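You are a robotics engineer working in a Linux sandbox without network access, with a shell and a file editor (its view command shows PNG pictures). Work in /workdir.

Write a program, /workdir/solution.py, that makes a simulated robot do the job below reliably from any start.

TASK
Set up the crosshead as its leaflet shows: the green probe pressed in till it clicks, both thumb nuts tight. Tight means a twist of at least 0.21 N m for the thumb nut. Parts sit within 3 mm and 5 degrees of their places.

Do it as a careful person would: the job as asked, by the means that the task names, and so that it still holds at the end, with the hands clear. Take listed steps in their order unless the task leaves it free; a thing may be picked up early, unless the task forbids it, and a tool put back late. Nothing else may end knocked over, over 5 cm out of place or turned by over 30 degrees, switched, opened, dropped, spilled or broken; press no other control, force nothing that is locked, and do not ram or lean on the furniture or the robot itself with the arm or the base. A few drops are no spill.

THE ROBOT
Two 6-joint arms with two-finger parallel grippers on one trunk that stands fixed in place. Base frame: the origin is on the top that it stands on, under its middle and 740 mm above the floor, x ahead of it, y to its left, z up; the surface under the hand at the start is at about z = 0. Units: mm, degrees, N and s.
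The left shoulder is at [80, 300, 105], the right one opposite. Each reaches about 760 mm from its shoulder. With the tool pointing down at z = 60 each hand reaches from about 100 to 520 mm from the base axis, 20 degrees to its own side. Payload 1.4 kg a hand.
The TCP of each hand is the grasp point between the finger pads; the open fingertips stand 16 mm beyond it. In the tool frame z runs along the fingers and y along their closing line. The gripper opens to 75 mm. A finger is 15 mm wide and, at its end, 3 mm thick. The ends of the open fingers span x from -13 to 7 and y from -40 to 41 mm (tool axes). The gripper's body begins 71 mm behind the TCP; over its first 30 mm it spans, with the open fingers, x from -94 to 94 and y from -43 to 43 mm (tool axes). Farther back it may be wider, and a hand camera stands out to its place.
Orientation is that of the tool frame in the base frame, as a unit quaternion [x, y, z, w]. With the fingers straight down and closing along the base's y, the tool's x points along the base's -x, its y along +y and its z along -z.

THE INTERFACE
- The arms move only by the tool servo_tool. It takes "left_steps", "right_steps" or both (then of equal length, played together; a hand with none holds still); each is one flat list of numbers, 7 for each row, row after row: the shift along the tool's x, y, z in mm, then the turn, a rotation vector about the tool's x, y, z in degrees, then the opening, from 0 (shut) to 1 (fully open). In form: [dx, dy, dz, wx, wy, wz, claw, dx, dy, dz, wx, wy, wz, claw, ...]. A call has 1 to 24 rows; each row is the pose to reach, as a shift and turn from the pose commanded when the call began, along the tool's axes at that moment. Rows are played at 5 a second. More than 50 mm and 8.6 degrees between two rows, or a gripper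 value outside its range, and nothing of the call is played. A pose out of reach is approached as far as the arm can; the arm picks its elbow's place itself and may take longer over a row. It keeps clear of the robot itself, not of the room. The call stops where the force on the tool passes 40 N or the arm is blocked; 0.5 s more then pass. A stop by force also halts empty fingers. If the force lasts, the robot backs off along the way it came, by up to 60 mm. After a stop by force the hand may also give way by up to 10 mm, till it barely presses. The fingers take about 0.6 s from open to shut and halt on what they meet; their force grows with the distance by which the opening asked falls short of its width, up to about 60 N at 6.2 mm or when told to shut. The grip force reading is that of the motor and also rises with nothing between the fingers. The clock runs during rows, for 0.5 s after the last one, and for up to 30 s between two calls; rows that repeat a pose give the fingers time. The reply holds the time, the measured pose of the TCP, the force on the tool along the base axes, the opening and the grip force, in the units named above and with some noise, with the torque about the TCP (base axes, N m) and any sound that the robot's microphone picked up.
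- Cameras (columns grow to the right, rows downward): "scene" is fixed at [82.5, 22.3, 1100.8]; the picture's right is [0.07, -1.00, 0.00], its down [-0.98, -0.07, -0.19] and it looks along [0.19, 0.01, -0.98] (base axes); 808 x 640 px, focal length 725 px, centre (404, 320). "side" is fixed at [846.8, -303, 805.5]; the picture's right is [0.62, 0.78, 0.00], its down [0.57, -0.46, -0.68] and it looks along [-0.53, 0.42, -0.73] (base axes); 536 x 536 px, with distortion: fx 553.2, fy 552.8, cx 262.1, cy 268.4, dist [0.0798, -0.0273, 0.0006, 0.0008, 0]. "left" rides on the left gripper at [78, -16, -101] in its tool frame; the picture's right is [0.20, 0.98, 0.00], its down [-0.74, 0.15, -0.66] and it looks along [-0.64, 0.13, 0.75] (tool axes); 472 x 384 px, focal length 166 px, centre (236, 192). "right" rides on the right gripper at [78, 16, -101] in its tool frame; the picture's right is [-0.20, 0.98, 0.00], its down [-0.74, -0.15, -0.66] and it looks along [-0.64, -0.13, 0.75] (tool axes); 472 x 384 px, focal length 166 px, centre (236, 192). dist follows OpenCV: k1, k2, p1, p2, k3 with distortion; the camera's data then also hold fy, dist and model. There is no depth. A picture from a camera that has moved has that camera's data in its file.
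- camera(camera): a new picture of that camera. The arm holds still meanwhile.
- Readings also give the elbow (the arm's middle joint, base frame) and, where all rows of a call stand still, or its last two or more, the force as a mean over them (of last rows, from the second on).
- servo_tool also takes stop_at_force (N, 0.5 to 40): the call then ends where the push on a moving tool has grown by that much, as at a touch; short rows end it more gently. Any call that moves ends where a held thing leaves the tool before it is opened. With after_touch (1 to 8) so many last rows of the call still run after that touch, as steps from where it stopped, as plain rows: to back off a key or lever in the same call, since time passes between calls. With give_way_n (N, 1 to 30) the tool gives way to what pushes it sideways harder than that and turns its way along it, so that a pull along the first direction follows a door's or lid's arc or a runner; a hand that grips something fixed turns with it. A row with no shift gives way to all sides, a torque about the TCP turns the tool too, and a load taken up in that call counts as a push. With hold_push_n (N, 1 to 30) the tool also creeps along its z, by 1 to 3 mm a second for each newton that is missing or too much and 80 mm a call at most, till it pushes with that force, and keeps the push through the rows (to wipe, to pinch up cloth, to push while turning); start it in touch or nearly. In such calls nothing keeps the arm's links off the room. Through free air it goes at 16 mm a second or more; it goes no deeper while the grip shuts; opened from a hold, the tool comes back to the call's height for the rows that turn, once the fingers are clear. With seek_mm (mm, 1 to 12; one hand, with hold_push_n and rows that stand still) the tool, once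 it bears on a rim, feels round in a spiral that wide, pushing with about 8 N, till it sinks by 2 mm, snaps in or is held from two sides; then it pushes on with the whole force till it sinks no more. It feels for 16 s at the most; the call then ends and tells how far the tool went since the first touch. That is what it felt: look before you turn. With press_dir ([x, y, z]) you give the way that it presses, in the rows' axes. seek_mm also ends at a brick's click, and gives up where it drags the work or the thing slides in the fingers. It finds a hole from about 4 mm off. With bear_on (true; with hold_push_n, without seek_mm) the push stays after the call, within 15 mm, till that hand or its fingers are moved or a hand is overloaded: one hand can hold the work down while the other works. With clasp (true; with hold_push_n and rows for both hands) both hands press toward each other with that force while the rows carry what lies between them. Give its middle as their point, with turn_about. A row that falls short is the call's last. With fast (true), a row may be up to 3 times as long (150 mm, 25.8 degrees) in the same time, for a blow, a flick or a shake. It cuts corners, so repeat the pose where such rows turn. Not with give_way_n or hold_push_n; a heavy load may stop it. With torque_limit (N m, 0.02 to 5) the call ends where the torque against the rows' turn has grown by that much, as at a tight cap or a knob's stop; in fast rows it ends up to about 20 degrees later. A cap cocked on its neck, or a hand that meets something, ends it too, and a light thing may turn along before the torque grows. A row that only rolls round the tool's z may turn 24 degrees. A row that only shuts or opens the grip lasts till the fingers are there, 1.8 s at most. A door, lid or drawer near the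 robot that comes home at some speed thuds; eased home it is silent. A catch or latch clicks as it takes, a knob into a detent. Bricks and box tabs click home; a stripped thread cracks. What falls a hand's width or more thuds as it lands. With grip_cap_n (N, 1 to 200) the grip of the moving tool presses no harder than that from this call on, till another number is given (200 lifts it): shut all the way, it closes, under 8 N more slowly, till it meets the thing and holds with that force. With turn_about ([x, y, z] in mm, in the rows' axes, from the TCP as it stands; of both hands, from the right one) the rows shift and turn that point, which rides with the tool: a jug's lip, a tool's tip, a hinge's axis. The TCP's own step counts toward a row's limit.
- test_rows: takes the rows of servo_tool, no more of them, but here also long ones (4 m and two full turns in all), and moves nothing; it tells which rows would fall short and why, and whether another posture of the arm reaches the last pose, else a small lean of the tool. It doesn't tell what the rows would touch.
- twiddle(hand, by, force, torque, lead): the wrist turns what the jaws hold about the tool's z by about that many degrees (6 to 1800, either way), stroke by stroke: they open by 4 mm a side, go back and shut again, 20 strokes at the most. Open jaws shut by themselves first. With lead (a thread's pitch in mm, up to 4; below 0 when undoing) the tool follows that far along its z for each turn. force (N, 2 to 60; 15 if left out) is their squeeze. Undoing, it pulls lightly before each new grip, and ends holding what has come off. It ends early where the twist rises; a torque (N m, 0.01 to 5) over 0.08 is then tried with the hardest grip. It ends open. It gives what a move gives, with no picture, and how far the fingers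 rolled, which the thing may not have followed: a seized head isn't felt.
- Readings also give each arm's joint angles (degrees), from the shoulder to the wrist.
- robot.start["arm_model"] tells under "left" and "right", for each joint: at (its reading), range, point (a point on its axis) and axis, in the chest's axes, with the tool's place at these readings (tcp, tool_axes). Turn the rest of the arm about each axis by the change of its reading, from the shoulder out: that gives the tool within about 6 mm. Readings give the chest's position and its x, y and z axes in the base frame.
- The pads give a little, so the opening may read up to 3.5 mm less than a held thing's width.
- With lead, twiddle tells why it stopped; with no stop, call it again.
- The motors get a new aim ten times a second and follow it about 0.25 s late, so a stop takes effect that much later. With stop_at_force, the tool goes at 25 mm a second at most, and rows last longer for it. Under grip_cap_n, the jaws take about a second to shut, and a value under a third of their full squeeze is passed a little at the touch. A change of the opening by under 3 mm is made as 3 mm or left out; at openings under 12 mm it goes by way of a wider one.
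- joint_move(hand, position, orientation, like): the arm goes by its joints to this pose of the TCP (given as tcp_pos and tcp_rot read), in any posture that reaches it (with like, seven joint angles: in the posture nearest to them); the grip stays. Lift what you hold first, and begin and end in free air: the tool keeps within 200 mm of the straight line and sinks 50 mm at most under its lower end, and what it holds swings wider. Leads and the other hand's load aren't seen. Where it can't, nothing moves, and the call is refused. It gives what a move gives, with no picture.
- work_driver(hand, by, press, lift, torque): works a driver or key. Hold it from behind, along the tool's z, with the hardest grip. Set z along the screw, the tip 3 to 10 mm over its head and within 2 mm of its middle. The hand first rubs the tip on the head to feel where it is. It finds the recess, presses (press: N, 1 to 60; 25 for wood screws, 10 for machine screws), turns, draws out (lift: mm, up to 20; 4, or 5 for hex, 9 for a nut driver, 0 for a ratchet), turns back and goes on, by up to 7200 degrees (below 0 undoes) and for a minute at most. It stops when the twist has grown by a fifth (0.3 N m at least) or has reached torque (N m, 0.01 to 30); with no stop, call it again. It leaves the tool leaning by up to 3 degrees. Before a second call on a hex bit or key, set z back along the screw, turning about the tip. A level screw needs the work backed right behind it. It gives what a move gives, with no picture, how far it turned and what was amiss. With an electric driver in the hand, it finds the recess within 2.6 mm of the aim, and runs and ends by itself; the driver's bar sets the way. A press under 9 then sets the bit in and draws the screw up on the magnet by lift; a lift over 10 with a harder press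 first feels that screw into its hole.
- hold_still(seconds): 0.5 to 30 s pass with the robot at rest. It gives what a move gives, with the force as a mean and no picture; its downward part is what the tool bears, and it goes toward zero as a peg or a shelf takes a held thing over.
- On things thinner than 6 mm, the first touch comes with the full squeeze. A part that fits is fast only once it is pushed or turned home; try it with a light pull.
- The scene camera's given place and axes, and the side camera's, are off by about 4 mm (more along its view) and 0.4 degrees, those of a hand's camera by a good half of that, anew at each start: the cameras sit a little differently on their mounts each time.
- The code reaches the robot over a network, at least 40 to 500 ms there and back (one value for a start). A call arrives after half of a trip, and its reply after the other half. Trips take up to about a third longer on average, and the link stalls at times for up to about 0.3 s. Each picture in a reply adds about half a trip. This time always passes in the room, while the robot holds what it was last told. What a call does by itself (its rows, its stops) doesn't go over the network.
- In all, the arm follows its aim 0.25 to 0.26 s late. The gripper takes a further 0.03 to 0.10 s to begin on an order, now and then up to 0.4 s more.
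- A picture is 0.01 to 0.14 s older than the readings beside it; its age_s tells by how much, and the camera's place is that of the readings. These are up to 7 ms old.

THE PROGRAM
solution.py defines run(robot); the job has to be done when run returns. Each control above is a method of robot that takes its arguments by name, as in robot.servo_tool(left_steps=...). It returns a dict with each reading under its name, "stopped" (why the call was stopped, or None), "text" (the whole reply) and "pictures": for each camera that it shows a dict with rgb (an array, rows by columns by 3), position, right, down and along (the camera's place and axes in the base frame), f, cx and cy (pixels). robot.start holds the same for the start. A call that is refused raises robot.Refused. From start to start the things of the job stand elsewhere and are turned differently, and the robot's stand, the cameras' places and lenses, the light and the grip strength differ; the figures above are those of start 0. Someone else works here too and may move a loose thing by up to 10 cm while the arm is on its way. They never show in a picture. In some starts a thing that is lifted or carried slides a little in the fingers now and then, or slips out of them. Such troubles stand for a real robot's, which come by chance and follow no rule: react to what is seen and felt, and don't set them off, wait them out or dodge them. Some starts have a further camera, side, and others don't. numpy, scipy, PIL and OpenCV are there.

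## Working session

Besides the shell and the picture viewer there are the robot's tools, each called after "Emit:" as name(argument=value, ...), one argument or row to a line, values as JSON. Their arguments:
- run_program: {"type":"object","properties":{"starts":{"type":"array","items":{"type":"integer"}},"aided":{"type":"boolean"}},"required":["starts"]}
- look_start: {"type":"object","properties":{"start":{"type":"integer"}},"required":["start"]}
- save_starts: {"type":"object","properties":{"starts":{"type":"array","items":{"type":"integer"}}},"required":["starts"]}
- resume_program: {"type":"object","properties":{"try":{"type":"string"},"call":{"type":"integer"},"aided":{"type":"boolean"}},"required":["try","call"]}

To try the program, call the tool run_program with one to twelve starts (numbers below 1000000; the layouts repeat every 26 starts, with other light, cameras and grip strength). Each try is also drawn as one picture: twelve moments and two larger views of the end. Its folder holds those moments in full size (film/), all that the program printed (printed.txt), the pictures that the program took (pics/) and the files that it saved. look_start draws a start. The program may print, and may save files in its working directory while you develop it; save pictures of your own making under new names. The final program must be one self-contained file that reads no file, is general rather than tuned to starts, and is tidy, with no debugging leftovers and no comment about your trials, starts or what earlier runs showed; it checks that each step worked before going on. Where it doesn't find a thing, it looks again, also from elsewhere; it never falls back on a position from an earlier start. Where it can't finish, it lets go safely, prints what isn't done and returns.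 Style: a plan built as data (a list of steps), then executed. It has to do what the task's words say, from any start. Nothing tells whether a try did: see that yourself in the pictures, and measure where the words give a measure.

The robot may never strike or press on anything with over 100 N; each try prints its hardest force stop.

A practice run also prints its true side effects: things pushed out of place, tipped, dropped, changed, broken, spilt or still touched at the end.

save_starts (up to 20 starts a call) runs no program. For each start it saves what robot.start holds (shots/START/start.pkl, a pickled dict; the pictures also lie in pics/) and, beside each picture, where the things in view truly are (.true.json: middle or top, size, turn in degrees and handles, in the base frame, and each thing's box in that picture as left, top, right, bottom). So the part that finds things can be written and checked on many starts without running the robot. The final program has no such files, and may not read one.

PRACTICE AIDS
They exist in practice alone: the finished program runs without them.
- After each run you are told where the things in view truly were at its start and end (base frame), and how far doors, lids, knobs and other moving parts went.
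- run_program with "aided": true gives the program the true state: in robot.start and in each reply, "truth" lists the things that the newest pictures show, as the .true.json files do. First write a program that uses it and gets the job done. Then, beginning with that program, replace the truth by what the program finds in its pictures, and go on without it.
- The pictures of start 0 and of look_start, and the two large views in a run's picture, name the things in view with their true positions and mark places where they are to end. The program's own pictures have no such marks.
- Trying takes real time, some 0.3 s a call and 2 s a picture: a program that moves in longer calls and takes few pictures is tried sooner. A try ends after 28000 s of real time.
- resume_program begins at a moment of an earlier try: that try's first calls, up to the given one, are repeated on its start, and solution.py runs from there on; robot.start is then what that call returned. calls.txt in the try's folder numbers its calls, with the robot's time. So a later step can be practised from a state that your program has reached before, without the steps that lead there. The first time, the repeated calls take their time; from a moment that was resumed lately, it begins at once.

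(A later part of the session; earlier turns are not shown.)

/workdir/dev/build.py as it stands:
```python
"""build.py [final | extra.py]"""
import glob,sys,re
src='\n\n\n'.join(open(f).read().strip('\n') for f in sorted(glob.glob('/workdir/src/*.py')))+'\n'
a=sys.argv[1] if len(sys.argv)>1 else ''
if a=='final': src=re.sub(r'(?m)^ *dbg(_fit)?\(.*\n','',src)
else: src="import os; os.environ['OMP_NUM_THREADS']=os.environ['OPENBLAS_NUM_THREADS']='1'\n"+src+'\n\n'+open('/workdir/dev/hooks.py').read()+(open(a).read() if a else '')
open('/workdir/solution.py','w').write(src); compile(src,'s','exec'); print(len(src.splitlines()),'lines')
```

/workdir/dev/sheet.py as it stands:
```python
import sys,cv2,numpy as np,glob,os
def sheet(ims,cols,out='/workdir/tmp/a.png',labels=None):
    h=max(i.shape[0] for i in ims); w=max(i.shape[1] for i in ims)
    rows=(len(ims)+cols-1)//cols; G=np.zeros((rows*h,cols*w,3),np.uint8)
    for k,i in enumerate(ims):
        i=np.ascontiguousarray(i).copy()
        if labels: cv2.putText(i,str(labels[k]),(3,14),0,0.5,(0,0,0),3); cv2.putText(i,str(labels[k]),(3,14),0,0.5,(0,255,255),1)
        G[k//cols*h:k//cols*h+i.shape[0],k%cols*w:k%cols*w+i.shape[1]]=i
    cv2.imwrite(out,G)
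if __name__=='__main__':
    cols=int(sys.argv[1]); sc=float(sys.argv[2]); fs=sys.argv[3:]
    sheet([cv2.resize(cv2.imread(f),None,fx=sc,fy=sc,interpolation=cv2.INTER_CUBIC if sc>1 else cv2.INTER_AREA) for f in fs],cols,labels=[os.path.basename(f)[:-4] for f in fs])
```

View /workdir/tmp/a.png

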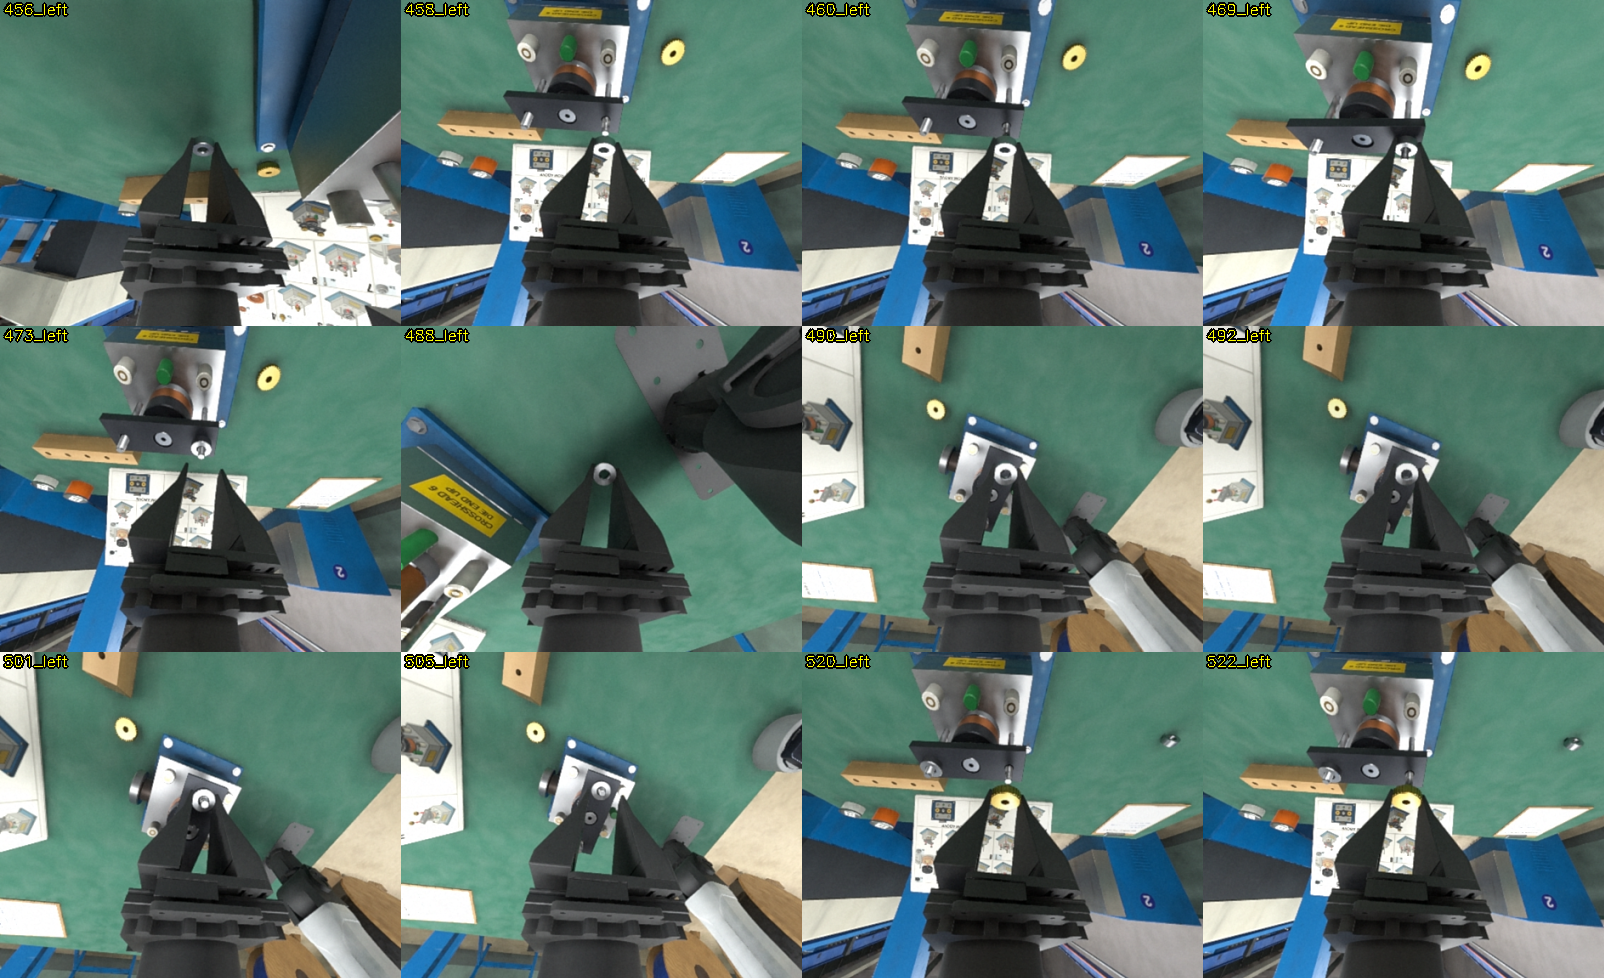

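```bash
cd /workdir/runs/056_start216/pics; python ../../../dev/sheet.py 3 1.1 479_left.png 482_left.png 505_left.png 508_left.png 511_left.png 518_left.png; cat 473_left.json 479_left.json 482_left.json 490_left.json 505_left.json 508_left.json 511_left.json | tr -d ' \n' | sed 's/}/\n/g' | cut -c1-140
```

```text
{"position":[212.9,275.8,249.7],"right":[-0.0001,0.999,-0.0449],"down":[0.515,0.0386,0.8563],"along":[0.8572,-0.023,-0.5145],"f":165.6,"cx":
{"position":[198.0,289.3,216.8],"right":[-0.7664,0.638,0.0763],"down":[0.6142,0.6927,0.3781],"along":[0.1884,0.3366,-0.9226],"f":165.6,"cx":
{"position":[145.0,236.7,160.5],"right":[-0.7546,0.6516,0.0776],"down":[0.626,0.6793,0.3829],"along":[0.1968,0.3375,-0.9206],"f":165.6,"cx":
{"position":[348.8,139.3,295.2],"right":[-0.9431,-0.3202,0.0892],"down":[-0.2569,0.8725,0.4156],"along":[-0.2109,0.3691,-0.9051],"f":165.6,"
{"position":[351.7,140.2,298.5],"right":[-0.9395,-0.3294,0.0948],"down":[-0.2596,0.8643,0.4309],"along":[-0.2239,0.3801,-0.8975],"f":165.6,"
{"position":[200.2,401.5,187.8],"right":[-0.173,0.9836,-0.0509],"down":[0.5004,0.1323,0.8556],"along":[0.8484,0.1226,-0.515],"f":165.6,"cx":
{"position":[199.9,336.9,113.2],"right":[-0.1676,0.9847,-0.0486],"down":[0.5,0.1274,0.8566],"along":[0.8497,0.1192,-0.5137],"f":165.6,"cx":2
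```

View /workdir/tmp/a.png

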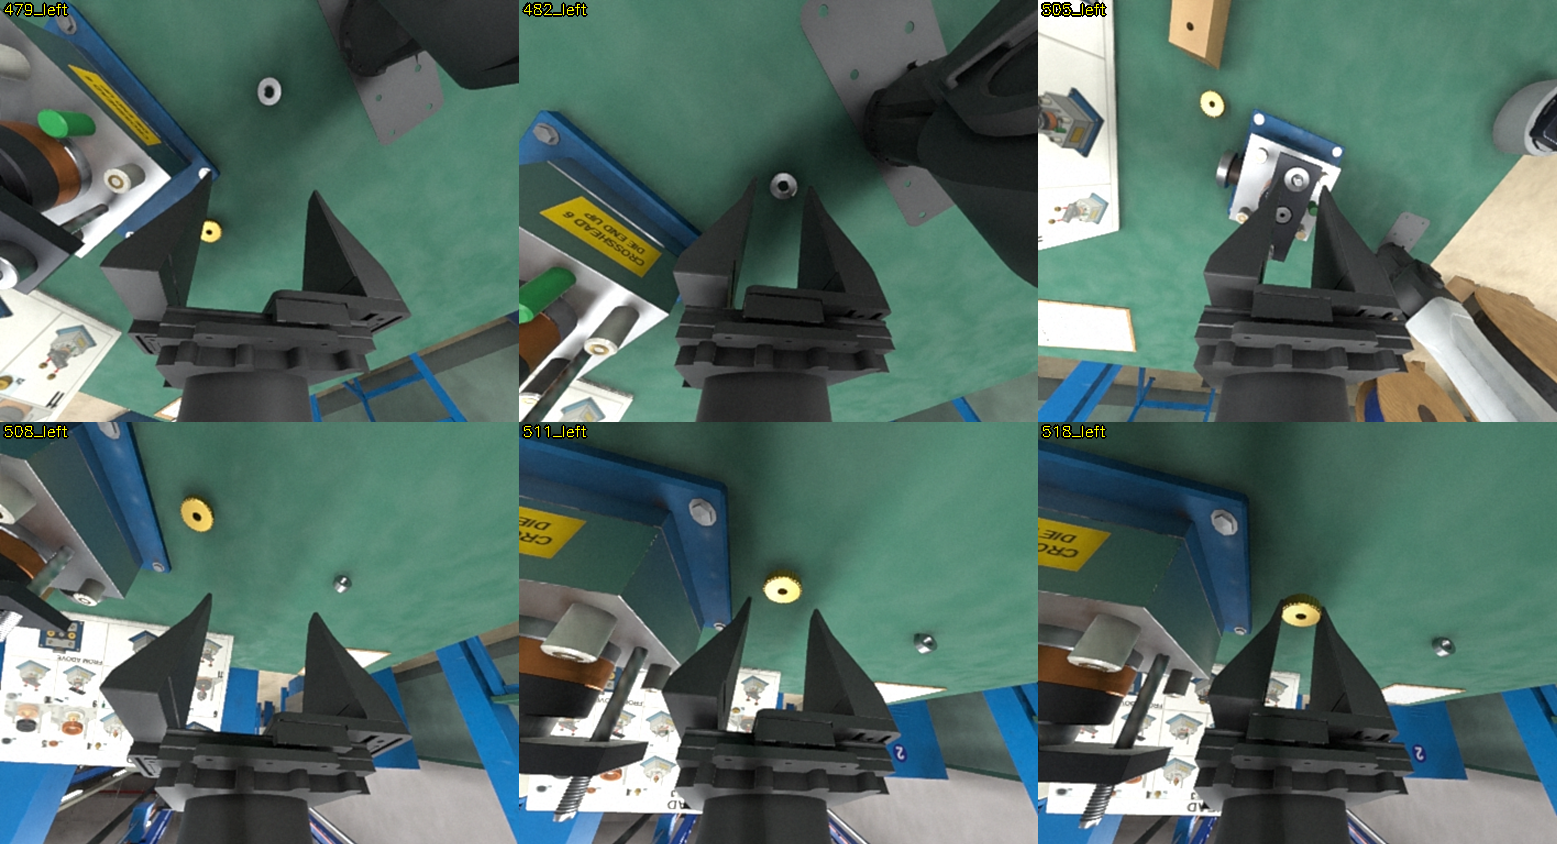

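```bash
cd /workdir/runs/056_start216/pics; python - <<'E'
import cv2,numpy as np
o=[]
for n in (490,492,501,505):
    im=cv2.imread(f'{n}_left.png'); im=(255*(im/255.)**.6).astype(np.uint8)
    o.append(cv2.resize(im[130:270,170:290],None,fx=3.3,fy=3.3,interpolation=cv2.INTER_CUBIC))
cv2.imwrite('/workdir/tmp/a.png',np.hstack(o))
E
cd /workdir; python - <<'E'
import cv2,numpy as np
a=cv2.imread('runs/056_start216/film/07_610s.png'); print(a.shape)
E
```

```text
(400, 640, 3)
```

View /workdir/tmp/a.png

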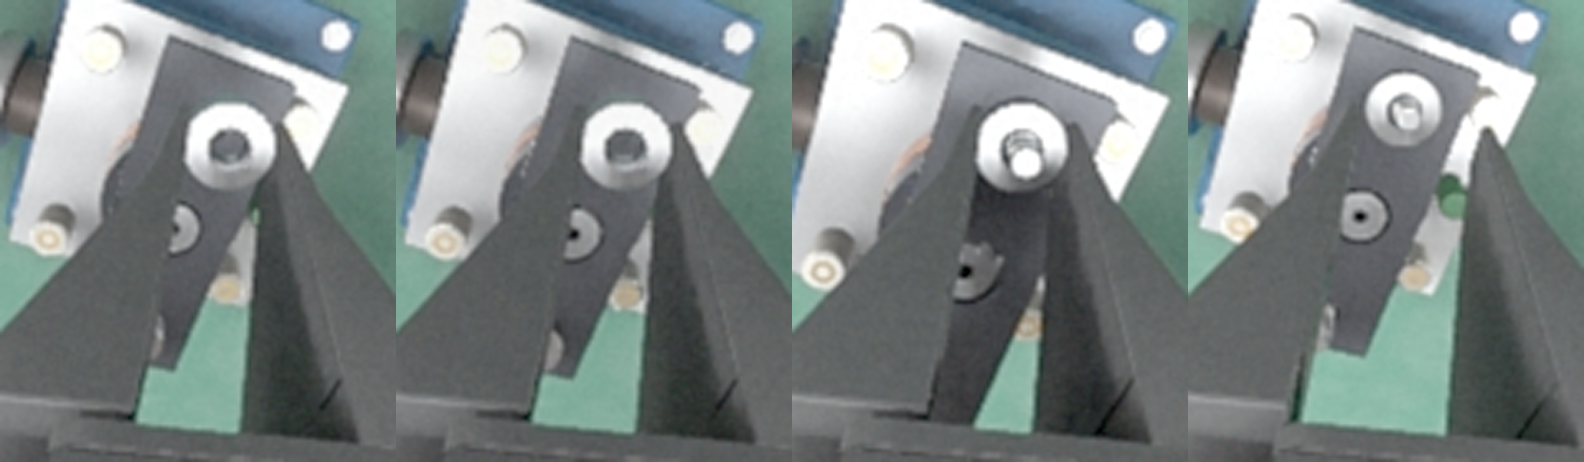

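```bash
cd /workdir; python dev/build.py; grep -h "verified collar" runs/050_*/log.txt runs/045_*/log.txt | awk '{print $5}' | sort -n | tr '\n' ' '
```

```text
2293 lines
0.48 0.51 0.51 0.66 0.67 0.67 0.68 0.68 0.72 0.77 0.79 0.81 0.81 0.81 0.81 0.81 0.81 0.82 0.82 0.83 0.83 0.83 0.84 0.84 0.84 0.85 0.85 0.85 0.86 0.87 0.87 0.87 0.87 0.87 0.88 0.88 0.88 0.89 0.90 0.91 0.92 0.94 0.94 0.94 0.94 0.96 0.96 
```

Emit:
run_program(
  starts=[222,216],
  aided=true,
)

```text
start 222: the program ran to its end; ended at 1342 s after 1064 calls; force stops 0; side effects: none; picture: runs/057_start222/film.png
truly, at the start (base frame, mm): flow sleeve middle [295.0, -17.0, 20.0], turned 119.0 degrees; brass guider middle [432.0, -279.0, 22.0], turned 151.0 degrees; melt ring middle [415.0, -56.0, 8.0], turned 131.0 degrees; die carrier middle [175.0, -89.0, 11.0], turned 118.0 degrees; nosed die middle [275.0, 85.0, 13.0], turned -7.0 degrees; clamp plate middle [188.0, -228.0, 5.0], turned -141.0 degrees; thrust collar middle [462.0, -423.0, 5.0], turned 121.0 degrees; thrust collar middle [559.0, -103.0, 5.0], turned 36.0 degrees; cartridge heater middle [482.0, -263.0, 29.0], turned 32.0 degrees; cartridge heater middle [350.0, -311.0, 29.0], turned -4.0 degrees; cartridge heater middle [567.0, -364.0, 29.0], turned 95.0 degrees; cartridge heater middle [765.0, -161.0, 29.0], turned 108.0 degrees; thumb nut middle [463.0, -107.0, 7.0], turned 41.0 degrees; thumb nut middle [616.0, -143.0, 7.0], turned -91.0 degrees; heat probe middle [548.0, -166.0, 45.0], turned -45.0 degrees; tooling clipboard middle [244.0, 392.0, 6.0], turned -38.0 degrees
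truly, at the end (base frame, mm): flow sleeve middle [354.0, -177.0, 60.0], turned 24.0 degrees; brass guider middle [353.0, -177.0, 90.0], turned 96.0 degrees; melt ring middle [353.0, -177.0, 88.0], turned 5.0 degrees; die carrier middle [352.0, -177.0, 101.0], turned 33.0 degrees; nosed die middle [353.0, -177.0, 117.0], turned -84.0 degrees; clamp plate middle [353.0, -176.0, 126.0], turned 134.0 degrees; thrust collar middle [384.0, -207.0, 135.0], turned -18.0 degrees; cartridge heater middle [410.0, -177.0, 61.0], turned 47.0 degrees; cartridge heater middle [354.0, -121.0, 61.0], turned 62.0 degrees; cartridge heater middle [297.0, -177.0, 61.0], turned 140.0 degrees; cartridge heater middle [353.0, -234.0, 61.0], turned -121.0 degrees; thumb nut middle [324.0, -147.0, 147.0], turned 176.0 degrees; thumb nut middle [383.0, -207.0, 147.0], turned 97.0 degrees; heat probe middle [324.0, -207.0, 69.0], turned -10.0 degrees
The crosshead is set up.

start 216: the program ran to its end; ended at 1361 s after 991 calls; force stops 0; side effects: none; picture: runs/057_start216/film.png
truly, at the start (base frame, mm): flow sleeve middle [248.0, 555.0, 20.0], turned -74.0 degrees; brass guider middle [210.0, 346.0, 22.0], turned 109.0 degrees; melt ring middle [292.0, 425.0, 8.0], turned -56.0 degrees; die carrier middle [429.0, 377.0, 11.0], turned -83.0 degrees; nosed die middle [511.0, 430.0, 13.0], turned -15.0 degrees; clamp plate middle [298.0, -120.0, 5.0], turned -110.0 degrees; thrust collar middle [357.0, 89.0, 5.0], turned 27.0 degrees; thrust collar middle [166.0, 280.0, 5.0], turned 177.0 degrees; cartridge heater middle [535.0, 190.0, 29.0], turned 136.0 degrees; cartridge heater middle [400.0, 105.0, 29.0], turned 62.0 degrees; cartridge heater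 middle [291.0, 100.0, 29.0], turned -96.0 degrees; cartridge heater middle [248.0, 60.0, 29.0], turned -34.0 degrees; thumb nut middle [310.0, 352.0, 7.0], turned -62.0 degrees; thumb nut middle [448.0, 156.0, 7.0], turned -103.0 degrees; heat probe middle [470.0, 95.0, 45.0], turned -90.0 degrees; crosshead leaflet middle [664.0, 197.0, 133.0], turned -89.0 degrees
truly, at the end (base frame, mm): flow sleeve middle [325.0, 225.0, 60.0], turned 146.0 degrees; brass guider middle [325.0, 225.0, 90.0], turned -31.0 degrees; melt ring middle [325.0, 225.0, 88.0], turned -166.0 degrees; die carrier middle [325.0, 226.0, 101.0], turned -164.0 degrees; nosed die middle [325.0, 226.0, 117.0], turned -97.0 degrees; clamp plate middle [325.0, 225.0, 126.0], turned -91.0 degrees; thrust collar middle [326.0, 267.0, 136.0], turned 55.0 degrees; thrust collar middle [325.0, 183.0, 135.0], turned -148.0 degrees; cartridge heater middle [285.0, 185.0, 61.0], turned 136.0 degrees; cartridge heater middle [285.0, 265.0, 61.0], turned 90.0 degrees; cartridge heater middle [365.0, 185.0, 61.0], turned -76.0 degrees; cartridge heater middle [365.0, 265.0, 61.0], turned 35.0 degrees; thumb nut middle [325.0, 267.0, 147.0], turned -49.0 degrees; thumb nut middle [325.0, 183.0, 146.0], turned 62.0 degrees; heat probe middle [283.0, 225.0, 69.0], turned -60.0 degrees
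The crosshead is set up.
```

```bash
cd /workdir; ls; wc -l src/*.py; grep -nE "STATE|TROUBLE|STOPPED| hold |rake" runs/057_start222/log.txt | cut -c1-220 | tail -70
```

```text
dev
final_036.py
pics
runs
shots
solution.py
src
src_026
src_032
src_034
src_035
src_037
src_044
src_045
src_049
src_055
start0
tmp
   125 src/a_geometry.py
   189 src/b_shapes.py
   164 src/c_sight.py
   128 src/d_kinematics.py
   294 src/e_arm.py
   203 src/f_survey.py
   193 src/g_planning.py
   173 src/h_work.py
   690 src/i_job.py
    45 src/z_plan.py
  2204 total
1:0 t0 STATE 0 call 0
6:2 t10 STATE 1 call 2
10:3 t10 STATE 2 call 3
12:4 t10 STATE 3 call 4
33:17 t40 STATE 4 call 17
53:31 t72 STATE 5 call 31
54:31 t72 hold sleeve right 5.16 tilt 10 [-0.69  0.   32.96] 50 -45 bank -0.00
85:63 t116 STATE 6 call 63
86:63 t116 hold guider right 3.27 tilt 10 [-0.69  0.   12.96] 10 -45 bank 0.00
115:92 t150 STATE 7 call 92
116:92 t150 hold ring right 4.25 tilt 10 [-0.69  0.    3.96] -270 -35 bank -0.00
142:117 t185 STATE 8 call 117
143:117 t185 hold carrier right 2.95 tilt 10 [-0.69  0.    8.96] 60 -25 bank 0.00
171:141 t216 STATE 9 call 141
172:141 t216 hold die right 3.49 tilt 15 [-0.32  0.   11.92] 60 -15 bank 0.00
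200:164 t244 STATE 10 call 164
201:164 t244 hold heater right 4.88 tilt 5 [-0.92  0.   40.48] 0 65 bank 0.00
230:189 t275 STATE 11 call 189
231:189 t275 hold heater right 6.10 tilt 5 [-0.92  0.   40.48] 10 25 bank -0.00
261:213 t303 STATE 12 call 213
262:214 t303 hold heater right 4.48 tilt 35 [ 2.28  0.   43.15] -10 35 bank -0.00
293:241 t335 STATE 13 call 241
294:241 t335 hold heater right 20.41 tilt 63 [ 6.27  0.   50.88] -15 bank 0.34
309:261 t364 hold heater right 5.40 tilt 35 [ 2.28  0.   43.15] -30 55 bank 0.00
340:290 t400 STATE 14 call 290
341:290 t400 hold probe right 5.11 tilt 25 [ 0.81  0.   37.32] 10 45 bank -0.00
371:324 t438 STATE 15 call 324
384:339 t460 STATE 16 call 339
389:414 t460 rake left 18.96 90.00 115.00 [-0.02 -0.74 -0.68] [ 0.99  0.09 -0.13]
405:436 t521 hold plate left 25.25 tilt -22 [-40.33   0.     4.87] 39 bank 0.00
423:465 t560 hold plate right 8.47 tilt 10 [-0.69  0.    2.96] 0 -45 bank 0.00
472:512 t618 STATE 17 call 512
473:512 t618 hold collar right 3.15 tilt 20 [0.19 0.   3.88] -20 25 bank -0.00
503:542 t652 STATE 18 call 542
504:542 t652 hold collar right 5.78 tilt 25 [0.81 0.   4.32] 70 15 bank 0.00
533:567 t679 STATE 19 call 567
534:567 t679 hold nut right 10.72 tilt 10 [-0.69  0.    6.46] 0 25 bank -0.00
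577:605 t718 STATE 20 call 605
600:670 t845 STATE 21 call 670
601:670 t845 hold nut right 12.07 tilt 30 [1.51 0.   8.25] 40 15 bank 0.00
650:719 t896 STATE 22 call 719
673:787 t1022 STATE 23 call 787
771:905 t1164 STATE 24 call 905
897:1041 t1310 STATE 25 call 1041
914:1063 t1337 STATE 26 call 1063
```

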